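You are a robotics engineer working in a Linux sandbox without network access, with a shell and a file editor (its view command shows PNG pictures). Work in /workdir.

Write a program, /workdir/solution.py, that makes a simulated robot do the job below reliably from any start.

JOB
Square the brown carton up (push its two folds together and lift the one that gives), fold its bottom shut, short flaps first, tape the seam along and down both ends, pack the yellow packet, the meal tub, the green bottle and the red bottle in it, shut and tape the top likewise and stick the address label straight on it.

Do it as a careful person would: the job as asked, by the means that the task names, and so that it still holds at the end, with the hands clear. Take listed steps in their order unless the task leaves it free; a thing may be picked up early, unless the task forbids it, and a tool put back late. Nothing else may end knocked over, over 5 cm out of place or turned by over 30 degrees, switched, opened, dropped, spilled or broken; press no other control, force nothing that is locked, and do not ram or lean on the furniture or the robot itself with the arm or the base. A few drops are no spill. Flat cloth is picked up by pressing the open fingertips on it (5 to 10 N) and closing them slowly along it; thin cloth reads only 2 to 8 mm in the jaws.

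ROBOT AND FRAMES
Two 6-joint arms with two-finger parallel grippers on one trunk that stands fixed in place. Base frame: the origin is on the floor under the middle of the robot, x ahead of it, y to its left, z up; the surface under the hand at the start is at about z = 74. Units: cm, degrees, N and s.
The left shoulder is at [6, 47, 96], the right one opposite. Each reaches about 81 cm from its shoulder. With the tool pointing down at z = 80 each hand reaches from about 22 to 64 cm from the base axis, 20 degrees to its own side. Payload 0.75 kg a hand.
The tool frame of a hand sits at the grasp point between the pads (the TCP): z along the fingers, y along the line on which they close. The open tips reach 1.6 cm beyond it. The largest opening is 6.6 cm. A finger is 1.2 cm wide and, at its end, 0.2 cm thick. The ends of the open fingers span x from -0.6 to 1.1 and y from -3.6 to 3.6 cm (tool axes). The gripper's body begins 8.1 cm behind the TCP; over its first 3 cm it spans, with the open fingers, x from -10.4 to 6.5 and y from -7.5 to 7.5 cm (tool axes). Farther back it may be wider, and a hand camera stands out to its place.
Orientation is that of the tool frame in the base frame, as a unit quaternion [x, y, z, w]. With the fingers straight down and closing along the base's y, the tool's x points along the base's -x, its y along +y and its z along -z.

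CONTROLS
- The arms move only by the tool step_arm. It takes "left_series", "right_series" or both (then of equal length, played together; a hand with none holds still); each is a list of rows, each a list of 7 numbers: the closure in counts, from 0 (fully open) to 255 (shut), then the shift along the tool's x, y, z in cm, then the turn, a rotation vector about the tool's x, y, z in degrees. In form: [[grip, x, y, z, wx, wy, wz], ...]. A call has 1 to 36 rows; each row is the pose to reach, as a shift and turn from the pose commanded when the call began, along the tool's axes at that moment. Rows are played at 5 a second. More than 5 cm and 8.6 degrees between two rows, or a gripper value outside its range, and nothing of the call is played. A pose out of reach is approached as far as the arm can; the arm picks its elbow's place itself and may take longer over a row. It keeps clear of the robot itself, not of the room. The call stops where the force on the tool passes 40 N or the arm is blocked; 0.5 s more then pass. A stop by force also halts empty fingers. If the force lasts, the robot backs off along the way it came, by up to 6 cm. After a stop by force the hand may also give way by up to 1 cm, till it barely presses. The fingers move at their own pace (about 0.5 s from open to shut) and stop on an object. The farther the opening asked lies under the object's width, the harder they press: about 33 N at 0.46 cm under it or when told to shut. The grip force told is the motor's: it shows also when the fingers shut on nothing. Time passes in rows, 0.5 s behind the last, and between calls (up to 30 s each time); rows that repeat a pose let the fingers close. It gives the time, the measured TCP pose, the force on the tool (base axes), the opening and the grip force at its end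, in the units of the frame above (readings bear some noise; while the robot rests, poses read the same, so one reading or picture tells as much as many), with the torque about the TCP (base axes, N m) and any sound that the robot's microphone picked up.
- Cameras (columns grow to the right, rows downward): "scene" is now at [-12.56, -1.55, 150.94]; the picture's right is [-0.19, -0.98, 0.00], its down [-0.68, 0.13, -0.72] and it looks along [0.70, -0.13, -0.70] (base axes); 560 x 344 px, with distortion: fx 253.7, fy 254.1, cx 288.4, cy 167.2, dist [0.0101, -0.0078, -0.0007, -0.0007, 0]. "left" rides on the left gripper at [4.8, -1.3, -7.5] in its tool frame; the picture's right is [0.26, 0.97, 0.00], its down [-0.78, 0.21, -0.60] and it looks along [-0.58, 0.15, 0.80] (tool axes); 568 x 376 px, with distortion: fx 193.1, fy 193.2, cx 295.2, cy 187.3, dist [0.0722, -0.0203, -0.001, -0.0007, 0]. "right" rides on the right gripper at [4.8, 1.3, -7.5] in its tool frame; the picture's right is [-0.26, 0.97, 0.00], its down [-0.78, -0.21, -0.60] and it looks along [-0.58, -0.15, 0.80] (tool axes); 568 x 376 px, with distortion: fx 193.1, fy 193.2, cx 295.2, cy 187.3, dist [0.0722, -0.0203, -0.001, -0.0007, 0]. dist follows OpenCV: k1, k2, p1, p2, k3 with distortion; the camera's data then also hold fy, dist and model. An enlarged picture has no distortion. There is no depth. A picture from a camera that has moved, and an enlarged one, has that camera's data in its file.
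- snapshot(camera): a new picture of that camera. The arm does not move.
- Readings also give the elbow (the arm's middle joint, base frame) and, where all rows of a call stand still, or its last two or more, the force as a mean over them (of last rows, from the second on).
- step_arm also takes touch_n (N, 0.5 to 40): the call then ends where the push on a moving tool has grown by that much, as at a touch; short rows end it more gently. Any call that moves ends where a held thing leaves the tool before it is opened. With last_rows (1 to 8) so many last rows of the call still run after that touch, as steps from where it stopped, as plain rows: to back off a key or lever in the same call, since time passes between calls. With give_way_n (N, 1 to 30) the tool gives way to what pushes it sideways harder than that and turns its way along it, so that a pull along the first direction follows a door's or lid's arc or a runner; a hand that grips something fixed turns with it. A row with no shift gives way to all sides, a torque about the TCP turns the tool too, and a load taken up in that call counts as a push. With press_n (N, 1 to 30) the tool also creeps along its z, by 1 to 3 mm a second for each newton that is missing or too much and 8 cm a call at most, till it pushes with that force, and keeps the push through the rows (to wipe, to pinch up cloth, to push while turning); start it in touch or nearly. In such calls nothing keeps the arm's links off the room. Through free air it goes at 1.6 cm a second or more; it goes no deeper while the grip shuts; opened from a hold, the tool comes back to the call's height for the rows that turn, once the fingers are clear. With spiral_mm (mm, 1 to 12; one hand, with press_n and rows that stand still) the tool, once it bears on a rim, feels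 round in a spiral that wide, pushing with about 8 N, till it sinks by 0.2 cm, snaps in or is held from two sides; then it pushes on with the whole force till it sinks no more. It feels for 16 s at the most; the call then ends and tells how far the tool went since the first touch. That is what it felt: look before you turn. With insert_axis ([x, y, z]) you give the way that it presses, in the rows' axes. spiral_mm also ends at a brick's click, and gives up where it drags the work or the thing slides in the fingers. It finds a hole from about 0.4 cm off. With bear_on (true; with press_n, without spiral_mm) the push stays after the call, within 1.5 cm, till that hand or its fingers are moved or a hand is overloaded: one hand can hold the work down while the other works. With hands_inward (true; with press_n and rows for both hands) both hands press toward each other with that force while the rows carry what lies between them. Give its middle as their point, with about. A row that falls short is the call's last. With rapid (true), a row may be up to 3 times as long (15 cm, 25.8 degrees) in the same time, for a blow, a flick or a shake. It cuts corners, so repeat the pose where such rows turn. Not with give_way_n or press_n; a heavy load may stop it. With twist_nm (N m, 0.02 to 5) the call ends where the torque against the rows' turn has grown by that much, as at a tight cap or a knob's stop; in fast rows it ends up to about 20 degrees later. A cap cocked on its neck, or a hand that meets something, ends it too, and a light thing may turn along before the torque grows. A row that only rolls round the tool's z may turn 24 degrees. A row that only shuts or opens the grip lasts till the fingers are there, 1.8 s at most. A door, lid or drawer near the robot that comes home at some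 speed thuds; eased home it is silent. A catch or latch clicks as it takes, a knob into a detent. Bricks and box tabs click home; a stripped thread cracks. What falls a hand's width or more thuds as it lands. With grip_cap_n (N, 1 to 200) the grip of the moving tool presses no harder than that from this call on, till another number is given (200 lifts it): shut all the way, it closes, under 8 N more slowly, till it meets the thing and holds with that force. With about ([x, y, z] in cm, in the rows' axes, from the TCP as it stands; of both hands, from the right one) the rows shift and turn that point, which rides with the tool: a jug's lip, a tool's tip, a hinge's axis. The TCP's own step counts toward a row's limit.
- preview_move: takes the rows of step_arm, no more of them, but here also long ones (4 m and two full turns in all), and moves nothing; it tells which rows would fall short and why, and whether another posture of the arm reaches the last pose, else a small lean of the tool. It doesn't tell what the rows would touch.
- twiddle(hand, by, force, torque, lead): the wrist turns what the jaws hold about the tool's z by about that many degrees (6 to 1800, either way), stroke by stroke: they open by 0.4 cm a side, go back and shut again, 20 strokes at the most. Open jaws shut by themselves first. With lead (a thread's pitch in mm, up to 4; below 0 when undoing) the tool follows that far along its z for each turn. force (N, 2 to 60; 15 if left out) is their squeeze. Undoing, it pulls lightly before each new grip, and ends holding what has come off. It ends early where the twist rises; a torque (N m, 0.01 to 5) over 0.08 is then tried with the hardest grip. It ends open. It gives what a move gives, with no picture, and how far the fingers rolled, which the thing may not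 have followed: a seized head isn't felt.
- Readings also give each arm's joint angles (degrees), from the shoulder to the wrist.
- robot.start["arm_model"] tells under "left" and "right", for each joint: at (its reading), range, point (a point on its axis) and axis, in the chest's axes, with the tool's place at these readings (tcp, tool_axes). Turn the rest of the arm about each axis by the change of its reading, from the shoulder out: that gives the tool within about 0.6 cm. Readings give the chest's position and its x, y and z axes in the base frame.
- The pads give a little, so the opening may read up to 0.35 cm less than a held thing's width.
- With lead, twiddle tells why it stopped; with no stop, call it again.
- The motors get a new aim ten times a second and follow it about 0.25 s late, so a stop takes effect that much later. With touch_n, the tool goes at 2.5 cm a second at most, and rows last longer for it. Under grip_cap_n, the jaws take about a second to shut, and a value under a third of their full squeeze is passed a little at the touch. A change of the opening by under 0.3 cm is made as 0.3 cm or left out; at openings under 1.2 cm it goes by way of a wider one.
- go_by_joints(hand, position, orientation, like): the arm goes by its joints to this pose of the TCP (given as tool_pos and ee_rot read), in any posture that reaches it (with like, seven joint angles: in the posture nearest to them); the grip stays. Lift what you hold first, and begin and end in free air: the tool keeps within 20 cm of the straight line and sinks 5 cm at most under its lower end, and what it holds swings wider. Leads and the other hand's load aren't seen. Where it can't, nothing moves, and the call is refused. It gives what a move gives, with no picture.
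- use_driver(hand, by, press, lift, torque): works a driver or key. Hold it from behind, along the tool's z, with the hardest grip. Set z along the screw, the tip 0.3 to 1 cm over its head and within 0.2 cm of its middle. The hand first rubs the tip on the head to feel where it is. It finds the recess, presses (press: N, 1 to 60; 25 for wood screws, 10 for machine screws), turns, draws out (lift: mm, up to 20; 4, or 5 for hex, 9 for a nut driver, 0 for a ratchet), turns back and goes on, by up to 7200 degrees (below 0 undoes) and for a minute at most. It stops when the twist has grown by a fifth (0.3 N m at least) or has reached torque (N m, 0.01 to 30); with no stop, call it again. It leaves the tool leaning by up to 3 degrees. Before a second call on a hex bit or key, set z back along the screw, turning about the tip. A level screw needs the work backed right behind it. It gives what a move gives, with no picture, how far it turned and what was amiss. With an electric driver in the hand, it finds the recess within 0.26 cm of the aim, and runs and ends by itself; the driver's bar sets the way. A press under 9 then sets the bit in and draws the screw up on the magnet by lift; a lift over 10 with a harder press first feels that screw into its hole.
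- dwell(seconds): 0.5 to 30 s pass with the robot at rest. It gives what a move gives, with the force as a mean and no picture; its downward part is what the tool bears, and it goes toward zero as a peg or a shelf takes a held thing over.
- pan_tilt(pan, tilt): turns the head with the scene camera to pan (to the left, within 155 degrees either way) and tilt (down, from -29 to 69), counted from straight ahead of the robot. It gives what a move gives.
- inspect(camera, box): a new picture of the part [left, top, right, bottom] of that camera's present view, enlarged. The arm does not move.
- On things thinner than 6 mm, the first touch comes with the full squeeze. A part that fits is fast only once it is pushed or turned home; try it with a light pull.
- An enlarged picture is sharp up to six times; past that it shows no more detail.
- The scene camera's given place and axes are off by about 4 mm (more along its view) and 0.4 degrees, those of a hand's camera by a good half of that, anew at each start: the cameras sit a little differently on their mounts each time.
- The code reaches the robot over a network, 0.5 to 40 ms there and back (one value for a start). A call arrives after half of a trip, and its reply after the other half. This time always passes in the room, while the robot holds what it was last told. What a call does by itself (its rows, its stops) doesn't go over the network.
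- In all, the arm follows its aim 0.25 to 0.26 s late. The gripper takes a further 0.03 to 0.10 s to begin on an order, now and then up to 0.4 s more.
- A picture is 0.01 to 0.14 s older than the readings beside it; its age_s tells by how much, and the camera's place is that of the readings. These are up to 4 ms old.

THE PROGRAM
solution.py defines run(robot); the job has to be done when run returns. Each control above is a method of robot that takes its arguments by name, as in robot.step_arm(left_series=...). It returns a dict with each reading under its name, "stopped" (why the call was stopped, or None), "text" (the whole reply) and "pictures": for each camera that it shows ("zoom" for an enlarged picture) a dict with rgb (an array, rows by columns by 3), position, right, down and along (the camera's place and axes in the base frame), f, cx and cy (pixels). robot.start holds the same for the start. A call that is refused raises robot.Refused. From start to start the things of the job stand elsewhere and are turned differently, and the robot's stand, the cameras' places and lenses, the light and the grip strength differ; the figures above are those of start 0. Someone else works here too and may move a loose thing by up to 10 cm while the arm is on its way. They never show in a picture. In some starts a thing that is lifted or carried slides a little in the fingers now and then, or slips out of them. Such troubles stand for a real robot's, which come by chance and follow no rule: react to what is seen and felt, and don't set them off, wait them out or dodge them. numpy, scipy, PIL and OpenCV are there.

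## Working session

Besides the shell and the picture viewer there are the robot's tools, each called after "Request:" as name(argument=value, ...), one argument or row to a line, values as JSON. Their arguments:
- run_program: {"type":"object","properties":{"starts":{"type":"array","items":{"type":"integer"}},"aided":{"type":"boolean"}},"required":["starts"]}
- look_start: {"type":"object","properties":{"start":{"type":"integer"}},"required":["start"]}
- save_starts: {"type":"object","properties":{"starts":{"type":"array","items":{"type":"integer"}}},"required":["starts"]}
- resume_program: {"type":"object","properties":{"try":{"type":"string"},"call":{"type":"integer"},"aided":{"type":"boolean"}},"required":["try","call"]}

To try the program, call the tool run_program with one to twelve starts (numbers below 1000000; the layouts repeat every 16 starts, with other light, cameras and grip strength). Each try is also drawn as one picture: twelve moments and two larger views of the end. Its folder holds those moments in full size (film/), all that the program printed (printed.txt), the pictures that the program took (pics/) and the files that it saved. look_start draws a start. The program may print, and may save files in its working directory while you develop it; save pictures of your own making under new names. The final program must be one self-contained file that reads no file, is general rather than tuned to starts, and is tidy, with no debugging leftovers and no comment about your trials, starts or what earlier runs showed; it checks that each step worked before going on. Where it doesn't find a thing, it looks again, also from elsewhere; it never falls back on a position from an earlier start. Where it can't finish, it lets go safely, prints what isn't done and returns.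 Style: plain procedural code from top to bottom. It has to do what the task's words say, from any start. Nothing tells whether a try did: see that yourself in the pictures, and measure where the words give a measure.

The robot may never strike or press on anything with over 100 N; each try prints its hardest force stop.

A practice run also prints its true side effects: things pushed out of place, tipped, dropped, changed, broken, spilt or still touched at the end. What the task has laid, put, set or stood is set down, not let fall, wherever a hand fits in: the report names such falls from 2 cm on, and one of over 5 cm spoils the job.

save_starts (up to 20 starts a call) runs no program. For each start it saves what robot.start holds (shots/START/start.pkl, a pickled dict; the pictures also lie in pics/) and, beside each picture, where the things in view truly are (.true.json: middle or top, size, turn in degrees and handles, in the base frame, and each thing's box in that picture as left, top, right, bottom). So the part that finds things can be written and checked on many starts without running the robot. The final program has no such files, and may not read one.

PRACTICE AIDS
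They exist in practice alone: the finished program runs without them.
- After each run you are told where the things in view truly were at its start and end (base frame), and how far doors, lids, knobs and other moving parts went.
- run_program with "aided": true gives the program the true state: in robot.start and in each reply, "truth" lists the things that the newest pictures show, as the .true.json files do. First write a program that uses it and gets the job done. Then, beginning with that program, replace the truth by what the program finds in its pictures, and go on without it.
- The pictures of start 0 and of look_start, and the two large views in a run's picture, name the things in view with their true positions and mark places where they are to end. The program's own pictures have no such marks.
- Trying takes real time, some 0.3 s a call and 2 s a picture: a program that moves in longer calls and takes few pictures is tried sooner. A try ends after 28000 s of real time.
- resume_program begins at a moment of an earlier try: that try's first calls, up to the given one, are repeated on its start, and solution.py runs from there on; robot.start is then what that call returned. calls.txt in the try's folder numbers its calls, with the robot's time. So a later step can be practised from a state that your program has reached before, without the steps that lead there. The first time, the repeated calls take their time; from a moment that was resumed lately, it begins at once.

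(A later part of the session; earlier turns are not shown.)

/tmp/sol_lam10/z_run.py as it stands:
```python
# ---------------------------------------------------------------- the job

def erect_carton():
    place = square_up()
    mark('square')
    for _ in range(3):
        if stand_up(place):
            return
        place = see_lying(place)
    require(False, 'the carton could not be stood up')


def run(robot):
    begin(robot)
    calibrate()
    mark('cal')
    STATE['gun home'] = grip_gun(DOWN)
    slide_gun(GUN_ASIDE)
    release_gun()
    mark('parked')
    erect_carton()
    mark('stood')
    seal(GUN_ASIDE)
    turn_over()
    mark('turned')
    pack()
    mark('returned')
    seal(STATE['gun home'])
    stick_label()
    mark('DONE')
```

```bash
cd /workdir && ls && ls sol dev runs | head -150 && cat sol/f_tape.py
```

```text
dev
ed.py
l.sh
last.sh
mk.py
mk2.py
mos.py
o.sh
out.txt
pics
runs
s.sh
shots
sol
solution.py
start0
survey.py
t.sh
v.sh
dev:
an1.py
an2.py
an3.py
an4.py
b.py
ba.pk
ba.py
ba2.py
ba3.py
ba4.py
cal1.pk
cal1.py
cal2.py
cal3.py
dry.py
dry2.py
e1.py
e10.py
e11.py
e12.py
e13.py
e14.py
e15.py
e16.py
e17.py
e18.py
e19.py
e2.py
e20.py
e21.py
e22.py
e23.py
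e24.py
e25.py
e26.py
e27.py
e28.py
e29.py
e3.py
e4.py
e5.py
e6.py
e7.py
e8.py
e9.py
g.py
kin.py
layouts.json
lib0.py
o2.py
off.py
pose_sel.py
sag.py
shim.py
stiff.py
t1.py
x1.py
x2.py
x3.py
x4.py
x5.py
x6.py

runs:
002_start1
003_start6
004_start6
005_start6
006_start6
007_start10
007_start14
007_start6
007_start7
008_start6
009_start6
010_start6
011_start6
012_start6
013_start6
014_start6
015_start6
016_start6
017_start6
018_start6
019_start6
020_start6
021_start6
022_start6
023_start6
024_start6
025_start6
026_start6
027_start6
028_start6
029_start6
030_start6
031_start6
032_start6
033_start14
033_start6
034_start6
035_start6
036_start6
037_start6
038_start6
039_start6
040_start6
041_start6
042_start6
043_start6
044_start6
045_start6
046_start6
047_start6
048_start6
049_start6
050_start0
050_start13
050_start14
050_start2
050_start5
050_start9
051_start0
052_start0
053_start0
054_start0
055_start0
056_start0
057_start0
058_start0
059_start0
060_start0
061_start0
062_start0
063_start0
064_start0
065_start0
066_start0
067_start0
068_start0
069_start0
070_start0
071_start1
071_start2
071_start3
071_start4
071_start5
071_start7
072_start2
# ---------------------------------------------------------------- the tape gun

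GUN_GRIP = np.array([-3.8, -1.7, 2.4])      # in the frame of the lying gun, from the table
GUN_LOAD = (6, DOWN.T @ [6, 1.5, .5])
GUN_ON_NOSE = (4.2, (0, 0, 0))
GUN_ROLLER = np.array([14.2, -5.05, 2.9])
ROLLER_IN_HAND = DOWN.T @ (GUN_ROLLER - GUN_GRIP)
GUN_PLAY = np.array([0, 0, 0, 0, 0, .045])  # how the gun turns in a grip of 30 N, in degrees per N cm
GUN_NOSE = np.array([14.2, -6.25, 0])
GUN_ASIDE = np.array([48, -69, -8])
ROLLER_END, ROLLER_TOP = 12.5, 1.7          # the roller's middle in the box frame, on an end and on top


def gun_grip(place):
    return placed(GUN_GRIP, on_table(place)), turn(place[2] * Z) @ DOWN


def grip_gun():
    """Grips the lying gun by its handle and returns where it lies."""
    for _ in range(3):
        place = hover('right', 'tape gun', lambda place: raised(gun_grip(place), 11) + (OPEN,))
        pose = gun_grip(place)
        move(right=raised(pose, 4.5) + (5.5,))
        settle('right')
        move(1, right=pose)
        settle('right')
        grip(right=0)
        if 1.8 < gap('right') < 2.6:
            STATE.setdefault('gun home', place)
            return place
        grip(right=OPEN)
        withdraw('right')
    require(False, 'the tape gun could not be gripped')


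def release_gun():
    grip(right=5.5)
    move(2, right=raised(goal('right'), 8))
    withdraw('right')


def slide_gun(place=GUN_ASIDE):
    """Slides the lying gun over the table to the place."""
    grip_gun()
    move(1, right=raised(goal('right'), .8))
    move(2, 4, right=raised(gun_grip(place), .8))
    move(1, right=gun_grip(place))
    release_gun()


def gun_raising(place):
    """Poses that roll the gun upright with its nose on the table; lifted flat it would sag in the fingers."""
    nose, axes = placed(GUN_NOSE, on_table(place)), on_table(place)[1]
    return [shifted(swung(swung(gun_grip(place), nose, 10 * k * axes[:, 0]), nose, 2.5 * k * axes[:, 1]),
                    [0, 1.7 * k, .3]) for k in range(10)]


def gun_in_hand():
    """Pose of the gun in the tool frame, after it has slid along the fingers and turned between them."""
    slide, angle = STATE['slip']
    axes = turn(angle * Y) @ DOWN.T
    return slide * Z - axes @ GUN_GRIP, axes


def on_gun(points):
    return placed(placed(points, gun_in_hand()), where('right'))


def roller_at(along, height, tilt, side=0.):
    """Pose with the roller at this point of the box frame and the handle tilted towards the robot."""
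    axes = box_frame()[1] @ turn((90 - tilt) * Y) @ turn(90 * X) @ gun_in_hand()[1].T
    return placed([along, side, height], box_frame()) - axes @ placed(GUN_ROLLER, gun_in_hand()), axes


def lay_gun(place):
    """Lays the upright gun down on its side at the place."""
    way = gun_raising(place)[::-1]
    move(2.5, 5, wait=1, right=[roller_at(2, 0, 35, -16), raised(way[0], 3)])
    correct('right', point=ROLLER_IN_HAND)
    move(.6, right=way[0])
    relax('right')
    STATE['right']['load'] = GUN_ON_NOSE
    move(3, 5, right=way)
    STATE['right']['load'] = NO_LOAD
    move(wait=1, right=gun_grip(place))
    gs('laid')
    release_gun()


def see_slip():
    """Updates how the gun sits in the fingers, from where the middles of its handle and its tape are seen."""
    view = zoom(on_gun([2, 0, 2.9]), 26)
    around = np.radians(np.arange(0, 360, 10))
    roll = np.c_[3.7 + 5.3 * np.cos(around), .9 + 5.3 * np.sin(around), 0 * around]
    roll = roll[np.argsort(norm(on_gun(roll) - view['pose'][0]))[:14]]
    across = np.arange(-5, 5.01, .1)
    terms, offsets = [[.3, 0], [0, .05]], [0, 0]
    for colour, width, rows in (('red', 3.3, np.linspace([-14.5, -1.7, 0], [-6, -1.7, 0], 16)),
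                                ('tape', 4.6, np.r_[roll, np.linspace([10, -5.4, 0], [14.2, -6.2, 0], 6)])):
        pixels = project(view, on_gun(rows[:, None] + np.outer(2.9 - across, Z))).astype(np.float32)
        hits = cv2.remap(colour_masks(view)[colour].astype(np.float32), pixels, None, cv2.INTER_LINEAR)
        for row, hit in zip(rows, hits):
            if abs(hit.sum() / 10 - width) < .6 and np.ptp(across[hit > .5]) < width + .6:
                terms.append([1, np.radians(row[0] - GUN_GRIP[0])])
                offsets.append(hit @ across / hit.sum())
    STATE['slip'] = STATE['slip'] + np.linalg.lstsq(terms, offsets, rcond=None)[0]
    print('NOTE slip', DBG['n'], STATE['slip'], len(terms))


def raise_gun():
    """Brings the gun upright beside the carton; if it has all but slid out of the fingers, it is gripped anew."""
    for _ in range(4):
        place = grip_gun()
        STATE['slip'] = np.zeros(2)
        STATE['right']['load'] = GUN_ON_NOSE
        move(3, 5, right=gun_raising(place))
        STATE['right']['load'] = GUN_LOAD
        move(2, 5, wait=1, right=[shifted(goal('right'), [0, 3, 4]), roller_at(16, -3, 11, -14)])
        if gap('right') < 1:
            STATE['right']['load'] = NO_LOAD
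            withdraw('right')
            continue
        see_slip()
        if abs(STATE['slip'][0]) < 2.4 and abs(STATE['slip'][1]) < 15:
            return
        lay_gun(GUN_ASIDE)
    require(False, 'the tape gun does not stay in the fingers')


def roller_place():
    origin, axes = box_frame()
    return axes.T @ (on_gun(GUN_ROLLER) - origin)


def aim_roller():
    """Keeps the roller on the seam in the moves to come."""
    STATE['right']['trim'] -= .6 * roller_place()[1] * box_frame()[1][:, 1]
    see_slip()


def roll_tape(*way, step=.6):
    """Runs the roller through points (along, height, tilt, force along, force upward) of the box frame."""
    poses, seam = [], box_frame()[1][:, 0]
    play_in_grip = GUN_PLAY * (30 / max(STATE['read']['right_gripper_force'], 20)) ** 2
    for along, height, tilt, level, upward in way:
        q = joints_of('right', roller_at(along, height, tilt))
        axes, points, pose = arm_chain('right', q)
        torque = np.cross(axes, placed(ROLLER_IN_HAND, pose) - points) @ (level * seam + upward * Z)
        poses.append(pose_of('right', q + (COMPLIANCE + play_in_grip) * torque))
    push('left', (1 - .6 * level) * seam - 14 * Z)
    require(move(step, 3, right=poses), 'the tape gun got stuck')
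    gs(way[-1])


def tape_far_end(depth):
    """Starts the tape this far down the far end and brings the roller up over the edge."""
    width = gap('right')
    STATE['heard'] = ''
    for press in 5, 6, 6.5:
        for _ in range(2):
            move(2, wait=1, right=roller_at(ROLLER_END + 2, -depth, 11))
            correct('right', point=ROLLER_IN_HAND)
            see_slip()
        roll_tape((ROLLER_END, -depth, 11, 0, 0), (ROLLER_END, -depth, 11, -press, 0))
        see_slip()
        roll_tape((ROLLER_END, -2, 11, -press - .5, 2), (ROLLER_END, .5, 11, -press - 1, 2), step=.4)
        if 'rip' in STATE['heard']:
            break
    require('rip' in STATE['heard'], 'the tape did not stick')
    for height in 3, 4, 5:
        roll_tape((ROLLER_END, height, 11, -4, 2), (10.5, height, 11, -2, 0), step=.4)
        if gap('right') < width + .06 and box_frame()[1][:, 1] @ STATE['read']['right_wrist_torque'] > -.2:
            break


def tape_top():
    """Rolls the tape along the seam; on the way the left hand makes room."""
    roll_tape((10, ROLLER_TOP, 11, -1, -10), (3, ROLLER_TOP, 11, -1, -10))
    require(roller_place()[2] > .5, 'the tape gun is caught at the far edge')
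    STATE['right']['trim'][2] += max(roller_place()[2] - 2.1, 0)
    relax('left')
    beside = on_box([-1.5, 5.5, .6], lean(-10, 45, y=X))
    move(2, left=[raised(goal('left'), 3), raised(beside, 3)])
    move(1, left=beside)
    for along, tilt in (-3, 12), (-9, 14):
        aim_roller()
        roll_tape((along, ROLLER_TOP, tilt, -1, -10), step=1)
    roll_tape((-13.5, ROLLER_TOP, 18, -1, -9))


def tape_near_end(depth, tilt):
    """Rolls the tape this far down the near end and tips the gun until its blade cuts.

    The farther the handle is tilted, the less the pressure twists it in the fingers.
    """
    roll_tape((-14, 0, tilt - 4, 0, 0), (-14, -1.6, tilt, 0, -2), step=1.5)
    for press in 5.5, 7:
        aim_roller()
        roll_tape((-ROLLER_END, -1.6, tilt, press, -1))
    roll_tape((-ROLLER_END, -depth, tilt, 9, -2), step=.4)
    STATE['heard'] = ''
    for tipped in 38, 31, 24:
        roll_tape((-ROLLER_END, -depth, tipped, 6, -1), step=1)
        if 'snap' in STATE['heard']:
            break
    relax('right')
    move(1.5, 4, right=[roller_at(-15, -4.5, 35), roller_at(-14, -2, 35, -14)])
    relax('left')
    move(2, left=raised(where('left'), 6))
    withdraw('left')


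def sees_tape(view, points):
    """For points of the box frame on the seam's line, whether they are more orange than the card beside them."""
    rgb = cv2.GaussianBlur(view['rgb'].astype(np.float32), (0, 0), 1.5) + 2
    pixels = project(view, placed(points + block((0,), (0, -5.5, 5.5), (0,))[:, None], box_frame()))
    tints = cv2.remap(np.log(rgb[..., 0] / rgb[..., 2]), pixels.astype(np.float32), None, cv2.INTER_LINEAR)
    print('NOTE tint', DBG['n'], (10 * (tints[0] - tints[1:].min(0))).round().astype(int))
    return tints[0] - tints[1:].min(0) > .35


def is_taped():
    """Looks for the tape along the seam and down the near end, and with the right hand down the far end."""
    view = zoom(placed([-3, 0, -2], box_frame()), 24)
    top = sees_tape(view, block(range(-10, 11, 2), (0,), (.6,)))
    near = sees_tape(view, block((-LONG / 2 - BOARD,), (0,), (-1.5, -2.5, -3.5)))
    travel('right', on_box([20, -16, 3.5], frame([0, 1, -.35], x=Z)) + (OPEN,))
    far = sees_tape(snapshot('right'), block((LONG / 2 + BOARD,), (0,), (-1.5, -2.5, -3.5)))
    withdraw('right')
    return top.mean() > .8 and near.all() and far.all()


def seal():
    """Folds the upper flaps shut and tapes them; after its last use the gun goes back where it was found."""
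    shut_flaps()
    mark('shut')
    for attempt in range(3):
        if attempt:
            travel('left', left_flap(88, 3) + (OPEN,))
            hold_flaps_down()
        raise_gun()
        mark('gun')
        tape_far_end(3.3)
        tape_top()
        tape_near_end(3.7, 56 if STATE['taped'] else 66)
        lay_gun(STATE['gun home'] if STATE['taped'] else GUN_ASIDE)
        see_box([90] * 4)
        mark('taped')
        if is_taped():
            STATE['taped'] += 1
            return
    require(False, 'the tape does not cover the seam')
```

```bash
cd /workdir && cat sol/g_pack.py && cat sol/z_run.py
```

```text
# ---------------------------------------------------------------- turning the carton over

FLIP_SPOT = np.array([41, -15.5, 0])    # where the turned carton is set down, clear of the goods
PACK_SPOT = np.array([37.5, -4.5, 0])   # where the left hand reaches into it
HOLD_HEIGHT = 13.6                      # of the fingertips on the carton that stands on its top flaps
FULL_HEIGHT = 18.4


def on_walls(place, height, roll=0., out=0.):
    """Poses of both hands with their fingertips on the long walls of the rolled carton."""
    body = shifted(on_table(place), height * Z)[0], turn(place[2] * Z) @ turn(-roll * Y)
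    slope = np.radians(26 * np.cos(np.radians(roll)) ** 3)
    reach = SHORT / 2 + BOARD + .8 * abs(np.sin(slope)) + out
    return {hand: tip_at(placed(side * reach * Y, body), body[1] @ frame([0, -side, -np.tan(slope)], x=Z))
            for hand, side in zip(HANDS, (1, -1))}


def move_both(*steps, **pace):
    require(move(**pace, **{hand: [step[hand] for step in steps] for hand in HANDS}), 'the carton got stuck')


def turn_over():
    """Takes the carton between both hands, rolls it over and sets it on its taped bottom."""
    place, low = STATE['box'][:3], FULL_HEIGHT - HOLD_HEIGHT
    grip(left=0)
    move_both(on_walls(place, 28, out=5), on_walls(place, HOLD_HEIGHT + .7, out=1.5), wait=1)
    for hand in HANDS:
        correct(hand)
    move_both(on_walls(place, HOLD_HEIGHT), step=.5)
    for force in 5, 10:
        push('left', -force * Y)
        push('right', force * Y)
        move_both(on_walls(place, HOLD_HEIGHT))
    middle = (place + FLIP_SPOT) / 2
    move_both(on_walls(place, HOLD_HEIGHT + 2.5), on_walls(middle, 21), step=1)
    for hand in HANDS:
        correct(hand, (0, 0, 1))
    tr('up')
    move_both(*[on_walls(middle, 21, roll) for roll in range(5, 181, 5)], on_walls(FLIP_SPOT, 17, 180), step=1.5)
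    move_both(on_walls(FLIP_SPOT, low + 2, 180), step=1.5)
    tr('low')
    move_both(on_walls(FLIP_SPOT, low - .2, 180), step=.5, wait=1)
    for hand in HANDS:
        push(hand)
    move_both(on_walls(FLIP_SPOT, low, 180, 1.5), step=.5)
    move_both(on_walls(FLIP_SPOT, 15, 180, 2), on_walls(FLIP_SPOT, 26, 180, 5))
    STATE.update(box=np.r_[FLIP_SPOT, np.zeros(5)], height=TABLE + 10.4, clear=TABLE + 22)
    rest(*HANDS)
    see_box([0] * 4)


def on_long_flap(hand, outward=0.):
    """Pose that pinches the long flap on the hand's side, with the flap bent outward by this angle."""
    side = 1 if hand == 'left' else -1
    pose = on_box([-2 * (side > 0), side * (SHORT + BOARD) / 2, 4.4], lean(-25 * (side > 0), 0, x=-X))
    return about_crease(pose, [0, side * SHORT / 2, .4], -side * outward * X)


def pinch(hand, pose):
    travel(hand, backed(pose, 6) + (5.5,), TABLE + 22)
    settle(hand)
    move(1.5, **{hand: pose})
    grip(**{hand: 0})
    require(gap(hand) > .12, 'a top flap could not be gripped')


def unpinch():
    relax(*HANDS)
    grip(right=4.5)
    grip(left=4.5)
    move_both({hand: backed(goal(hand), 9) for hand in HANDS}, step=2)
    rest(*HANDS)


def spread_box():
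    """Brings the carton within the left hand's reach and bends its right flap out of that hand's way."""
    here = on_long_flap('right')
    there = carried(here, STATE['box'], PACK_SPOT)
    pinch('right', here)
    move(1.2, 2, right=[raised(here, 1.2), raised(there, 1.2)], wait=1)
    correct('right')
    move(.4, right=there)
    STATE['box'][:3] = PACK_SPOT
    see_box([0] * 4)
    pinch('left', on_long_flap('left'))
    push('left', -4 * Z)
    move(right=[about_crease(there, [0, -SHORT / 2, .4], angle * X) for angle in np.r_[5:91:5, 85:39:-5]])
    sh('bent'); tr()
    unpinch()
    see_box([0, 0, 0, -40])


def return_box():
    """Bends the spread flap back, past upright since it springs out again, and slides the carton back."""
    outward = -STATE['box'][7]
    pinch('right', on_long_flap('right', outward))
    move(right=[on_long_flap('right', angle) for angle in np.r_[outward:-22:-5, -22:9:5]])
    pinch('left', on_long_flap('left'))
    move_both({hand: raised(carried(goal(hand), STATE['box'], BOX_SPOT), .3) for hand in HANDS},
              step=.5, wait=1)
    STATE['box'][:3] = BOX_SPOT
    unpinch()
    see_box([0, 0, 0, -7])


# ---------------------------------------------------------------- packing

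# Half length, half width and height of each thing.
SIZES = {'yellow packet': (3.75, 2.25, 3.5), 'meal tub': (2.6, 2.6, 4.5), 'green bottle': (2, 2, 8.5),
         'red bottle': (2, 2, 8.5), 'label': (7, 6, 7.5)}
# Width and height of the grip, the hand's lean, and the thing's x, y and the hand's yaw in the carton.
GOODS = {'yellow packet': (4.4, 2.7, 21, (2.5, -3.1, 100)), 'meal tub': (5.2, 3.7, 21, (-3.1, -3.9, 72)),
         'green bottle': (2.5, 8.4, 36, (8.4, -4.4, 155)), 'red bottle': (2.5, 8.5, 4, (-8.5, -1.5, 0))}
FLOOR = .75


def hand_points(opening):
    """Points on the fingers and on the gripper's body, in the tool frame."""
    def filled(*spans):
        return block(*[np.linspace(a, b, int(b - a) + 2) for a, b in spans])

    half = opening / 2
    fingers = [block((-.5 - 2.2 * t, 1 + 1.8 * t), (-half - .3 - 3.5 * t, half + .3 + 3.5 * t), (1.6 - 9 * t,))
               for t in np.linspace(0, 1, 10)]
    return np.vstack(fingers + [filled((-2.5, 2.5), (-7.5, 7.5), (-9, -8.1)),
                                filled((-10.4, -6), (-2.2, 2.2), (-12, -9.6)),
                                filled((4.5, 6.5), (-2.6, 2.6), (-9.5, -7.2))])


def clearance(points, obstacles):
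    """Least distance of the points from blocks on the table, each given as (place, size)."""
    least = np.inf
    for place, size in obstacles:
        origin, axes = on_table(place)
        beyond = abs((points - origin) @ axes) - size
        least = min(least, (norm(np.maximum(beyond, 0)) + np.minimum(beyond.max(1), 0)).min())
    return least


def plan_grip(name, place, obstacles):
    """The grip that keeps the left hand clear of the thing's neighbours."""
    width, height, slant, _ = GOODS[name]
    points, now = hand_points(min(width + 2, OPEN)), joints_of('left', goal('left'))
    options = []
    for yaw in (place[2] + 180 * np.arange(2) if name in YAWS else range(0, 360, 10)):
        for extra in ((0, -6, 6, -12, 12) if height < 5 else (0,)):
            pose = shifted(on_table(place), height * Z)[0], turn(yaw * Z) @ lean(slant + extra, 0, x=X)
            merit = min(clearance(placed(points, pose), obstacles), 2) + min(reach_margin('left', pose), 0) / 5
            options.append((merit - abs(extra) / 12 - abs(joints_of('left', pose) - now).max() / 200, pose))
    return max(options, key=lambda option: option[0])[1]


def pick(name, neighbours):
    """Grips the thing with the left hand and tells whether it is held."""
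    view = snapshot('scene')
    obstacles = [(search(view, other, (47, 15), (24, 24))[0], SIZES[other]) for other in neighbours]
    obstacles.append((STATE['box'], (LONG / 2 + BOARD, SHORT / 2 + BOARD, FULL_HEIGHT)))
    width = GOODS[name][0]
    place = hover('left', name, lambda place: raised(plan_grip(name, place, obstacles), 9) + (OPEN,))
    pose = plan_grip(name, place, obstacles)
    print(name,'clear',round(clearance(placed(hand_points(min(width+2,OPEN)),pose),obstacles),1),joints_of('left',pose).round())
    move(2, wait=1, left=raised(pose, 3.5) + (min(width + 2, OPEN),))
    for _ in range(2):
        settle('left')
    move(.8, wait=1, left=pose)
    sh('pick',['left'])
    if is_down('left', .9):
        settle('left')
        grip(left=0)
    return abs(gap('left') - width) < .6


def put_in(name):
    """Carries the gripped thing over the flaps and sets it on the carton's floor; tells whether it arrived."""
    width, height, slant, (x, y, yaw) = GOODS[name]

    def inside(up, share=1.):
        point = placed([x * share, y * share, FLOOR + height], on_table(STATE['box']))
        return raised((point, box_frame()[1] @ turn(yaw * Z) @ lean(slant, 0, x=X)), up)

    taken = goal('left')
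    move(2.5, 6, left=[raised(taken, up) for up in (4, 10, 16, 22)] + [inside(21, .7)], wait=1)
    if gap('left') < width - .8:
        return False
    correct('left')
    move(2, left=[inside(16, .7), inside(11, .75)], wait=1)
    correct('left')
    move(1.5, left=[inside(7, .9), inside(4.5)], wait=1)
    sh('in',['left'])
    correct('left', (1, 1, 0))
    for aside in (0, 0), (0, -.8), (-.7 * np.sign(x), -.4), (.7 * np.sign(x), -.4), (0, .8):
        if any(aside):
            move(1.5, left=inside(5))
        move(.8, wait=1, left=[shifted(inside(up), [*aside, 0]) for up in (4.5, -.1)])
        sh('down',['left'])
        if is_down('left', 1.2):
            break
    require(is_down('left', 4), f'there is no room for the {name}')
    zoom([*STATE['box'][:2],84],20)
    held = gap('left') > width - .8
    grip(left=min(width + 1, OPEN))
    move(1.5, left=[inside(3), inside(7, .85), inside(12, .7)])
    snapshot('left')
    move(left=inside(22 - height, .7))
    return held


def pack():
    spread_box()
    mark('spread')
    waiting = list(GOODS)
    while waiting:
        name = waiting.pop(0)
        for _ in range(4):
            if pick(name, waiting + ['label']) and put_in(name):
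                break
            grip(left=OPEN)
            move(2, left=raised(goal('left'), max(STATE['clear'] - goal('left')[0][2], 0)))
            rest('left')
        else:
            require(False, f'the {name} could not be packed')
        rest('left')
        see_box([0, 0, 0, -40])
    mark('packed')
    return_box()


# ---------------------------------------------------------------- the job

def let_go():
    """Sets down what the hands hold, takes them clear of the work and puts the gun back."""
    relax(*HANDS)
    holds_gun = STATE['right']['load'] is GUN_LOAD
    if holds_gun:
        move(2, right=raised(where('right'), 10))
        lay_gun(STATE['gun home'])
    for hand in HANDS:
        if where(hand)[0][2] < TABLE + 26:
            move(wait=3, **{hand: where(hand) + (min(gap(hand) + 2, OPEN),)})
            move(1.5, **{hand: raised(backed(goal(hand), 4), 6)})
        withdraw(hand)
    if 'gun home' in STATE and norm((find('tape gun') - STATE['gun home'])[:2]) > 4:
        slide_gun(STATE['gun home'])


def run(robot):
    steps = [('calibrating', calibrate), ('moving the tape gun aside', slide_gun),
             ('squaring the carton up', erect_carton), ('shutting and taping the bottom', seal),
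             ('turning the carton over', turn_over), ('packing', pack),
             ('shutting and taping the top', seal), ('sticking the label on', stick_label)]
    begin(robot)
    try:
        while steps:
            steps[0][1]()
            mark(steps[0][1].__name__)
            del steps[0]
        print('The carton is packed, taped and labelled.')
    except (RuntimeError, robot.Refused) as trouble:
        print(f'Stopped: {trouble}. Not done: {", ".join(name for name, _ in steps)}.')
        mark('FAILED')
        try:
            let_go()
        except (RuntimeError, robot.Refused) as more:
            print(f'While letting go: {more}.')
```

```bash
cd /workdir && cat sol/a_base.py && cat sol/c_see.py
```

```text
"""Erects the carton, tapes its bottom, packs it, tapes its top and labels it.

A pose is (position, rotation matrix) of a TCP, in cm, in the base frame as
corrected by calibrate(). Angles are in degrees, forces in N.
"""
import itertools

import cv2
import numpy as np
from scipy.spatial import cKDTree
from scipy.spatial.transform import Rotation

X, Y, Z = np.eye(3)
TABLE = 74.0
HANDS = ('left', 'right')
SHOULDER = {'left': np.array([6., 47, 96]), 'right': np.array([6., -47, 96])}
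MIRROR = {'left': np.array([-1, 1, 1, -1, 1, -1]), 'right': np.ones(6)}
UPPER_ARM, FOREARM, HAND, ELBOW_OFFSET, REACH = 30.58, 30.0, 19.97, 11.24, 59.6
JOINT_MIN = np.array([-174, -103, 3, -174, 0, -174])
JOINT_MAX = np.array([174, 69.5, 177, 174, 125, 174])
COMPLIANCE = np.array([.55, .22, .25, .73, 1.55, 5.5]) / 100    # degrees per N cm
FRICTION_LAG = np.array([.2, .5, .45, .1, .1, .25])
REST = np.array([-15, -20, 115, 0, 85, 0])
OPEN = 6.6
NO_LOAD = (0, (0, 0, 0))    # a held thing's weight, and its middle in the tool frame
DOWN = np.diag([-1., 1, -1])

ROBOT = []      # the robot, while run() runs
STATE = {}      # newest readings, both arms' commands and what is known of the work


def require(condition, what):
    """Gives the job up unless the condition holds."""
    if not condition:
        raise RuntimeError(what)


# ---------------------------------------------------------------- geometry

def norm(v):
    return np.linalg.norm(v, axis=-1)


def unit(v):
    v = np.asarray(v, float)
    return v / norm(v)[..., None]


def turn(vector):
    return cv2.Rodrigues(np.radians(np.asarray(vector, float)))[0]


def turn_vector(matrix):
    return Rotation.from_matrix(matrix).as_rotvec(degrees=True)


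def wrap(angle, period=360):
    return (angle + period / 2) % period - period / 2


def frame(z, x=None, y=None):
    """Tool axes with the fingers along z and the x or y axis as near as can be to the given one."""
    z = unit(z)
    x = np.cross(y, z) if x is None else np.asarray(x, float)
    x = unit(x - z * (x @ z))
    return np.c_[x, np.cross(z, x), z]


def lean(to_x, to_y, x=None, y=None):
    """Tool axes pointing down, the wrist leaning by these angles towards x and y."""
    return frame([-np.tan(np.radians(to_x)), -np.tan(np.radians(to_y)), -1], x, y)


def tip_at(point, axes):
    return np.asarray(point, float) - axes @ [.25, 0, 1.6], axes


def shifted(pose, shift):
    return pose[0] + shift, pose[1]


def raised(pose, height):
    return shifted(pose, height * Z)


def backed(pose, distance):
    return shifted(pose, -distance * pose[1][:, 2])


def swung(pose, pivot, vector):
    rotation = turn(vector)
    return pivot + rotation @ (pose[0] - pivot), rotation @ pose[1]


def placed(points, pose):
    return pose[0] + np.asarray(points, float) @ pose[1].T


def arm_chain(hand, q):
    """The six joint axes, a point on each, and the tool pose."""
    waist = turn(q[0] * Z)
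    fore = waist @ turn((q[1] + q[2]) * Y)
    rolled = fore @ turn(q[3] * Z)
    tool = rolled @ turn(q[4] * Y) @ turn(q[5] * Z)
    shoulder = SHOULDER[hand]
    elbow = shoulder + UPPER_ARM * waist @ turn((q[1] + ELBOW_OFFSET) * Y)[:, 2]
    wrist = elbow + FOREARM * fore[:, 2]
    axes = np.array([Z, waist[:, 1], waist[:, 1], fore[:, 2], rolled[:, 1], tool[:, 2]])
    points = np.array([shoulder, shoulder, elbow, wrist, wrist, wrist])
    return axes, points, (wrist + HAND * tool[:, 2], tool)


def pose_of(hand, q):
    return arm_chain(hand, q)[2]


def joints_of(hand, pose):
    """Joint angles for a pose; the arm is stretched towards a pose that is too far."""
    wrist = pose[0] - HAND * pose[1][:, 2] - SHOULDER[hand]
    span = min(norm(wrist), UPPER_ARM + FOREARM - .15)
    slope = np.degrees(np.arctan2(norm(wrist[:2]), wrist[2]))
    spare = (UPPER_ARM ** 2 - FOREARM ** 2) / span
    upper = slope - np.degrees(np.arccos((span + spare) / (2 * UPPER_ARM))) - ELBOW_OFFSET
    fore = slope + np.degrees(np.arccos((span - spare) / (2 * FOREARM)))
    waist = np.degrees(np.arctan2(wrist[1], wrist[0]))
    m = (turn(waist * Z) @ turn(fore * Y)).T @ pose[1]
    bend = [np.arctan2(m[1, 2], m[0, 2]), np.arccos(np.clip(m[2, 2], -1, 1)), np.arctan2(m[2, 1], -m[2, 0])]
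    return np.r_[waist, upper, fore - upper, np.degrees(bend)]


def within_reach(hand, pose):
    """The pose, leant towards the shoulder as far as the arm needs to reach it."""
    home, back = SHOULDER[hand] - pose[0], -pose[1][:, 2]
    widest = np.arccos(np.clip((home @ home + HAND ** 2 - REACH ** 2) / (2 * HAND * norm(home)), -1, 1))
    excess = np.degrees(np.arccos(np.clip(unit(home) @ back, -1, 1)) - widest)
    return swung(pose, pose[0], excess * unit(np.cross(back, home))) if excess > 0 else pose


def reach_margin(hand, pose):
    """Degrees left to the nearest joint limit, to a straight elbow or to a straight wrist."""
    q = joints_of(hand, pose)
    return min((q - JOINT_MIN).min(), (JOINT_MAX - q).min(), q[2] - 30, q[4] - 15)


# ---------------------------------------------------------------- motion

def call(name, **arguments):
    reply = getattr(ROBOT[0], name)(**arguments)
    if 'left_tool_pos' in reply:
        STATE['read'] = {key: value for key, value in reply.items() if key != 'pictures'}
    STATE['heard'] += str(reply.get('heard') or '')
    return reply


def read_pose(hand):
    read = STATE['read']
    return np.array(read[hand + '_tool_pos']), Rotation.from_quat(read[hand + '_ee_rot']).as_matrix()


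def corrected(hand, q, error):
    """True tool pose for motor angles q, given the joints' zero errors and the shoulder's shift."""
    return shifted(pose_of(hand, q + error[:6]), error[6:9])


def where(hand):
    return corrected(hand, joints_of(hand, read_pose(hand)), STATE[hand]['error'])


def gap(hand):
    return STATE['read'][hand + '_finger_gap']


def goal(hand):
    return STATE[hand]['goal']


def push(hand, force=(0, 0, 0), lever=(0, 0, 0)):
    """From the next move on the soft arm exerts this force, at the lever's end from the TCP."""
    STATE[hand]['wrench'] = np.r_[force, np.cross(lever, force)]


def motor_angles(hand, pose):
    """What to command so that the tool, under its load, truly gets to the pose."""
    arm = STATE[hand]
    q = joints_of(hand, within_reach(hand, shifted(pose, arm['trim'] - arm['error'][6:9])))
    axes, points, _ = arm_chain(hand, q)
    torque = np.cross(axes, pose[0] - points) @ arm['wrench'][:3] + axes @ arm['wrench'][3:]
    torque += np.cross(axes, placed(arm['load'][1], pose) - points) @ Z * arm['load'][0]
    q = q - arm['error'][:6] + COMPLIANCE * torque
    arm['lead'] = np.clip(arm['lead'] + q - arm['motors'], -FRICTION_LAG, FRICTION_LAG)
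    arm['motors'] = q
    return np.clip(q + arm['lead'], JOINT_MIN, JOINT_MAX)


def rows_between(hand, a, b):
    (p, r), (s, t) = pose_of(hand, a), pose_of(hand, b)
    return max(norm(s - p) / 4.4, norm(turn_vector(r.T @ t)) / 7.6, abs(b - a)[:6].max() / 14)


def split_rows(a, b):
    """Rows of motor angles from a to b, each short enough for the robot."""
    if max(rows_between(hand, a[hand], b[hand]) for hand in a) <= 1.1:
        return [b]
    middle = {hand: (a[hand] + b[hand]) / 2 for hand in a}
    return split_rows(a, middle) + split_rows(middle, b)


def send_rows(rows):
    """Plays rows of motor angles and openings in one call; returns those left, and why it was stopped."""
    rows = [{hand: np.r_[STATE[hand]['sent'], STATE[hand]['gap']] for hand in HANDS}] + rows
    rows = [row for a, b in zip(rows, rows[1:]) for row in split_rows(a, b)]
    count, series = min(len(rows), 36), {}
    for hand in HANDS:
        origin, axes = pose_of(hand, STATE[hand]['sent'])
        series[hand + '_series'] = []
        for row in rows[:count]:
            p, r = pose_of(hand, row[hand])
            closure = float(np.clip((OPEN - row[hand][6]) / OPEN * 255, 0, 255))
            series[hand + '_series'].append([closure, *(axes.T @ (p - origin)).tolist(),
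                                             *turn_vector(axes.T @ r).tolist()])
    reply = call('step_arm', **series)
    stopped = reply['stopped'] or ''
    if 'row ' in stopped:
        count = min(count, int(stopped.split('row ')[1].split()[0].strip(':,')))
    for hand in HANDS:
        STATE[hand]['gap'] = rows[count - 1][hand][6]
        short = any(key.startswith(hand + ' hand out of reach') and f' {count} (' in str(note)
                    for key, note in reply.items())
        STATE[hand]['sent'] = joints_of(hand, read_pose(hand)) if stopped or short else rows[count - 1][hand][:6]
    return rows[count - bool(stopped):], stopped


def play(paths):
    """Plays equally long lists of (position, axes, opening); tells whether they ran to their end."""
    moving = list(paths)
    count = len(paths[moving[0]])
    paths = {hand: paths.get(hand, [goal(hand) + (STATE[hand]['gap'],)] * count) for hand in HANDS}
    rows = [{hand: np.r_[motor_angles(hand, path[k]), path[k][2]] for hand, path in paths.items()}
            for k in range(count)]
    stops = 0
    while rows and stops < 2:
        rows, stopped = send_rows(rows)
        stops += .25 if 'left the tool' in stopped else bool(stopped)
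    for hand in moving:
        STATE[hand].update(dict(goal=where(hand), trim=np.zeros(3)) if rows else dict(goal=paths[hand][-1][:2]))
    return not rows


def between(hand, a, b, shares):
    """Poses on the line from a to b; wide turns go the way that the wrist's joints allow."""
    qa, qb = joints_of(hand, a), joints_of(hand, b)
    vector = turn_vector(a[1].T @ b[1])
    wide = norm(vector) > 30 and abs(qb - qa)[3:].max() > 45
    return [(a[0] + (b[0] - a[0]) * t,
             pose_of(hand, qa + (qb - qa) * t)[1] if wide and t < 1 else a[1] @ turn(vector * t),
             a[2] + (b[2] - a[2]) * t) for t in shares]


def move(step=4., swing=7., wait=0, **ways):
    """Moves one or both hands through poses (each may carry an opening), step cm and swing degrees a row."""
    ways = {hand: way if isinstance(way, list) else [way] for hand, way in ways.items()}
    paths = {hand: [goal(hand) + (STATE[hand]['gap'],)] for hand in ways}
    for k in range(max(map(len, ways.values()))):
        legs, count = {}, 1
        for hand, way in ways.items():
            start = paths[hand][-1]
            legs[hand] = start, (way[min(k, len(way) - 1)] + start[2:])[:3]
            rough = between(hand, *legs[hand], np.linspace(0, 1, 5))
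            angle = sum(norm(turn_vector(a[1].T @ b[1])) for a, b in zip(rough, rough[1:]))
            count = max(count, int(np.ceil(max(norm(rough[-1][0] - start[0]) / step, angle / swing))))
        for hand in ways:
            paths[hand] += between(hand, *legs[hand], np.arange(1, count + 1) / count)
    return play({hand: path[1:] + path[-1:] * wait for hand, path in paths.items()})


def grip(**gaps):
    return move(wait=3, **{hand: goal(hand) + (opening,) for hand, opening in gaps.items()})


def correct(hand, axes=(1, 1, 1), limit=1.5, point=(0, 0, 0)):
    """Trims the coming moves by what a point of the tool now lags behind its goal."""
    lag = (placed(point, goal(hand)) - placed(point, where(hand))) * axes
    STATE[hand]['trim'] = np.clip(STATE[hand]['trim'] + .8 * lag, -limit, limit)
    return norm(lag)


def settle(hand):
    if correct(hand) > .25:
        move(**{hand: goal(hand)})


def relax(*hands):
    for hand in hands:
        STATE[hand]['trim'] = np.zeros(3)
        push(hand)


def rest(*hands):
    """Takes hands that are clear of the work out of the head camera's view."""
    relax(*hands)
    move(**{hand: pose_of(hand, REST * MIRROR[hand]) + (OPEN,) for hand in hands})


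def travel(hand, pose, over=None):
    """Moves a free hand to the pose, crossing the table no lower than the given height."""
    over = STATE['clear'] if over is None else over
    relax(hand)
    way = [shifted(end, (over - end[0][2]) * Z) for end in (goal(hand), pose) if end[0][2] < over]
    far = norm((goal(hand)[0] - pose[0])[:2]) > 12
    require(move(wait=1, **{hand: (way if far else []) + [pose]}), 'an arm met something on its way')


def withdraw(hand):
    travel(hand, shifted(goal(hand), max(STATE['clear'] - goal(hand)[0][2], 0) * Z))
    rest(hand)


def steer(steps, swing=5., down=.7):
    """Moves loaded hands through steps ({hand: pose}), making up for their lag after each."""
    for step in steps:
        move(1, swing, **step)
        for hand in step:
            correct(hand, limit=3)
            STATE[hand]['trim'][2] = np.clip(STATE[hand]['trim'][2], -down, 1.5)


def begin(robot):
    ROBOT[:] = [robot]
    STATE.clear()
    STATE.update(read=robot.start, heard='', taped=0, clear=TABLE + 14, scene_error=np.zeros(6))
    for hand in HANDS:
        q = joints_of(hand, read_pose(hand))
        STATE[hand] = dict(goal=read_pose(hand), gap=OPEN, sent=q, motors=q, lead=np.zeros(6),
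                           error=np.zeros(15), load=NO_LOAD)
        relax(hand)


# ---------------------------------------------------------------- finding things

def block(xs, ys, zs):
    return np.array(list(itertools.product(xs, ys, zs)), float)


def drum(*rings, middle=(0, 0)):
    """Points on rings given as (radius, height)."""
    return np.array([[middle[0] + r * np.cos(a), middle[1] + r * np.sin(a), z]
                     for r, z in rings for a in np.arange(20) * np.pi / 10])


def bottle(colour):
    return [(colour, drum((2.1, 0), (2.1, 5.8), (1.2, 7))), ('any', drum((2.1, 1.4), (2.1, 3.9))),
            (colour, drum((2.1, 3.9), (2.1, 5.8), (1.2, 7))), ('white', drum((1.2, 7.1), (1.2, 8.5)))]


# Coloured convex parts, painted in this order, about the middle of each thing's footprint.
SHAPES = {
    'yellow packet': [('any', block((-3.75, 3.75), (-2.25, 2.25), (0, 3.5))),
                      ('yellow', block((-3.75, 3.75), (-2.25, 2.25), (3.5,)))],
    'meal tub': [('any', drum((2.6, 0), (2.6, 3.5))), ('blue', drum((2.75, 3.5), (2.75, 4.5)))],
    'green bottle': bottle('green'),
    'red bottle': bottle('red'),
    'label': [('dark', block((-2.8, 8.4), (-6, 6), (0, 7.4))), ('white', block((-5.7, 5.7), (-3.8, 3.8), (7.5,)))],
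    'flat carton': [('card', block((-12.6, 12.6), (-37.1, .1), (.2, 1)))],
    'tape gun': [('tape', drum((5.35, .5), (5.35, 5.3), middle=(3.7, .9))),
                 ('red', drum((3.6, 5.3), middle=(3.7, .9))),
                 ('red', block((-15.2, -2.6), (-2.7, -.7), (1.3, 4.5)))]}
YAWS = {'yellow packet': range(0, 180, 30), 'label': range(-60, 61, 15), 'flat carton': range(-60, 61, 10),
        'tape gun': range(-90, 91, 12)}
LONG, SHORT, DEEP, FLAP, BOARD = 22., 15., 9.8, 7.5, .35


def colour_masks(view):
    if 'masks' not in view:
        rgb = cv2.GaussianBlur(view['rgb'].astype(np.float32), (0, 0), .8) + 2
        red, blue, light = np.log(rgb[..., 0] / rgb[..., 1]), np.log(rgb[..., 2] / rgb[..., 1]), rgb.max(2)
        table = (red < -.06) & (red > -.45) & (blue < -.15)
        grey = (abs(red) < .22) & (blue > red - .62) & (blue < .25) & ~table
        white = grey & (light > 1.25 * (np.median(light[table]) if table.sum() > 500 else 85))
        view['masks'] = dict(
            table=table, white=white, dark=(grey & ~white) | (light < 18), any=~table,
            card=(red > .17) & (red < .7) & (blue < -.33) & (blue > -.75 - red) & (light > 18) & ~grey,
            tape=(red > .42) & (red < .9) & (blue < -.65 - red),
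            yellow=(red > .1) & (red < .47) & (blue < -1.05) & (light > 70),
            red=red > .9, blue=(blue > .3) & (red < -.3), green=(red < -.45) & (blue < -.1))
    return view['masks']


def colour_score(view, colour):
    """Per pixel, how well it agrees with a part of this colour; dark pixels may be an arm in the way."""
    masks = colour_masks(view)
    if colour == 'any':
        return np.where(masks['table'], -.5, .2).astype(np.float32)
    return np.select([masks[colour], masks['dark'], masks['table']], [1, -.1, -1], -.5).astype(np.float32)


def agreement(view, parts):
    """Sum of the pixel scores under the painted parts, and the number of these pixels."""
    scores = view.setdefault('scores', {})
    colours = list({colour: 0 for colour, _ in parts})
    canvas = np.zeros(view['rgb'].shape[:2], np.uint8)
    for colour, points in parts:
        outline = cv2.convexHull(np.rint(project(view, points) * 16).astype(np.int32))
        cv2.fillConvexPoly(canvas, outline, colours.index(colour) + 1, cv2.LINE_8, 4)
    left, top, width, height = cv2.boundingRect(canvas)
    window = np.s_[top:top + height, left:left + width]
    for colour in set(colours) - set(scores):
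        scores[colour] = colour_score(view, colour)
    total = sum(scores[colour][window][canvas[window] == k + 1].sum() for k, colour in enumerate(colours))
    return float(total), cv2.countNonZero(canvas)


def fit(views, model, start, steps, doubt=0.):
    """The model's numbers that best explain the pictures, and the mean pixel score (1 at best).

    Leaving the start by a step has to gain more than the doubt, in pixels.
    """
    def score(numbers):
        parts = model(numbers)
        stray = (numbers - start) / np.maximum(steps, 1e-6)
        return np.sum([agreement(view, parts) for view in views], 0) - [doubt * stray @ stray, 0]

    best = np.array(start, float)
    top = score(best)
    chance = np.random.default_rng(0)
    for size in .62 ** np.arange(9):
        for directions in np.eye(len(best)), np.linalg.qr(chance.normal(size=(len(best),) * 2))[0]:
            for stride in np.r_[directions, -directions] * steps * size:
                for _ in range(6):
                    trial = score(best + stride)
                    if trial[0] <= top[0]:
                        break
                    best, top = best + stride, trial
    return best, top[0] / max(top[1], 1)


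def on_table(place):
    return np.array([place[0], place[1], TABLE]), turn(place[2] * Z)


def standing(shape, place):
    return [(colour, placed(points, on_table(place))) for colour, points in shape]


def search(view, name, middle, span):
    """Best place (x, y, yaw) of a thing within span of the middle, and its score."""
    shape, yaws = SHAPES[name], YAWS.get(name, [0])
    grid = block(*[np.arange(m - s, m + s + .1, .8) for m, s in zip(middle, span)], (0,))
    chance = np.random.default_rng(0)
    probes = [(colour, chance.dirichlet([2 / len(points)] * len(points), 40) @ points)
              for colour, points in shape if colour != 'any']
    trials = []
    for yaw in yaws:
        total = np.zeros(len(grid))
        for colour, points in standing(probes, (0, 0, yaw)):
            pixels = project(view, grid[:, None] + points).astype(np.float32)
            hits = cv2.remap(colour_masks(view)[colour].astype(np.float32), pixels, None, cv2.INTER_NEAREST)
            total += np.log(hits.mean(1) + .05)
        place = np.r_[grid[total.argmax(), :2], yaw]
        trials.append((agreement(view, standing(shape, place))[0], tuple(place)))
    return fit([view], lambda place: standing(shape, place), max(trials)[1], [1.5, 1.5, 8 * (len(yaws) > 1)])


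def lying_carton(place):
    """The unfolded carton on its side, from its left fold's (x, y, yaw) and the angle at that fold."""
    up = turn(-np.clip(place[3], 0, 120) * X) @ [0, -SHORT, 0]
    corners = np.array([0 * Y, -LONG * Y, up - LONG * Y, up]) + BOARD * Z
    parts = []
    for k, half in enumerate(DEEP / 2 + FLAP + np.array([.4, 0, .4, 0])):
        edge = corners[[k, (k + 1) % 4]]
        edge = edge + BOARD * unit(np.cross(X, edge[1] - edge[0]))
        parts.append(('card', np.r_[edge - half * X, edge + half * X]))
    return standing(parts, place)


def upright_carton(numbers, height):
    """The carton with its upper short creases at this height: x, y, yaw, skew, far, left, near, right flap."""
    skew = np.radians(numbers[3])
    across = SHORT / 2 * np.array([np.sin(skew), np.cos(skew), 0])
    corners = np.array([a * LONG / 2 * X + b * across for a, b in ((1, -1), (1, 1), (-1, 1), (-1, -1))])
    parts = []
    for k, fold in enumerate(np.radians(np.clip(numbers[4:], -80, 90))):
        edge = corners[[k, (k + 1) % 4]]
        outward = unit(np.cross(edge[1] - edge[0], Z))
        foot = edge + BOARD * outward
        crease = foot + (height - TABLE + .4 * (k % 2)) * Z
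        parts.append(('card', np.r_[foot + .6 * (1 - k % 2) * Z, crease]))
        parts.append(('card', np.r_[crease, crease + FLAP * (np.cos(fold) * Z - np.sin(fold) * outward)]))
    return standing(parts, numbers)


def find(name):
    """Place of a thing on the table, by the head camera; turns the head if it is not seen at once."""
    for pan in (PAN, PAN + 30, PAN - 30):
        if pan != PAN:
            call('pan_tilt', pan=pan, tilt=TILT)
        place, _ = search(snapshot('scene'), name, (47, -21), (24, 60))
        size = max(norm(points).max() for _, points in SHAPES[name])
        view = zoom(placed(SHAPES[name][0][1].mean(0), on_table(place)), min(12 + size, 29))
        place, score = fit([view], lambda p: standing(SHAPES[name], p), place, [1, 1, 4 * (name in YAWS)])
        if pan != PAN:
            call('pan_tilt', pan=PAN, tilt=TILT)
            snapshot('scene')
        if score > .2:
            return place
    require(False, f'the {name} was not found')


def hover(hand, name, pose_over):
    """Brings the hand to pose_over(place) and returns the place once the hand's camera confirms it."""
    place = find(name)
    for _ in range(6):
        travel(hand, pose_over(place))
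        seen, score = search(snapshot(hand), name, place[:2], (13, 13))
        if score < .2:
            withdraw(hand)
            seen = find(name)
        elif norm(seen[:2] - place[:2]) < 1.5 and abs(wrap(seen[2] - place[2], 180)) < 15:
            return seen
        place = seen
    require(False, f'the {name} could not be approached')


def see_lying(guess):
    view = zoom(placed([0, -15, 7], on_table(guess)), 32)
    starts = [np.r_[search(view, 'flat carton', guess[:2], (14, 14))[0], 2], np.r_[guess[:3], 35], np.r_[guess[:3], 85]]
    place, score = max((fit([view], lying_carton, start, [2, 4, 5, 10]) for start in starts),
                       key=lambda found: agreement(view, lying_carton(found[0]))[0])
    require(score > .3, 'the carton was lost from sight')
    return place


def see_box(flaps):
    """Updates the standing carton's place; its flaps are about as given (far, left, near, right)."""
    def model(numbers):
        return upright_carton(numbers, STATE['height'])

    view = zoom([*STATE['box'][:2], (TABLE + STATE['height']) / 2 + 3], 32)
    skew = 0 if STATE['taped'] else 4
    start, _ = fit([view], model, np.r_[STATE['box'][:4], flaps], [1.5, 1.5, 5, skew, 0, 0, 0, 0], 12)
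    STATE['box'], score = fit([view], model, start, [.5, .5, 2, skew / 2, 6, 6, 6, 6], 12)
    require(score > .3, 'the carton is not standing as it should')


def box_frame():
    """Origin in the middle between the upper short creases, x along the seam."""
    return shifted(on_table(STATE['box']), (STATE['height'] - TABLE) * Z)


def on_box(point, axes):
    """Pose with the fingertips at a point of the box frame, the axes given in that frame too."""
    return tip_at(placed(point, box_frame()), box_frame()[1] @ axes)
```

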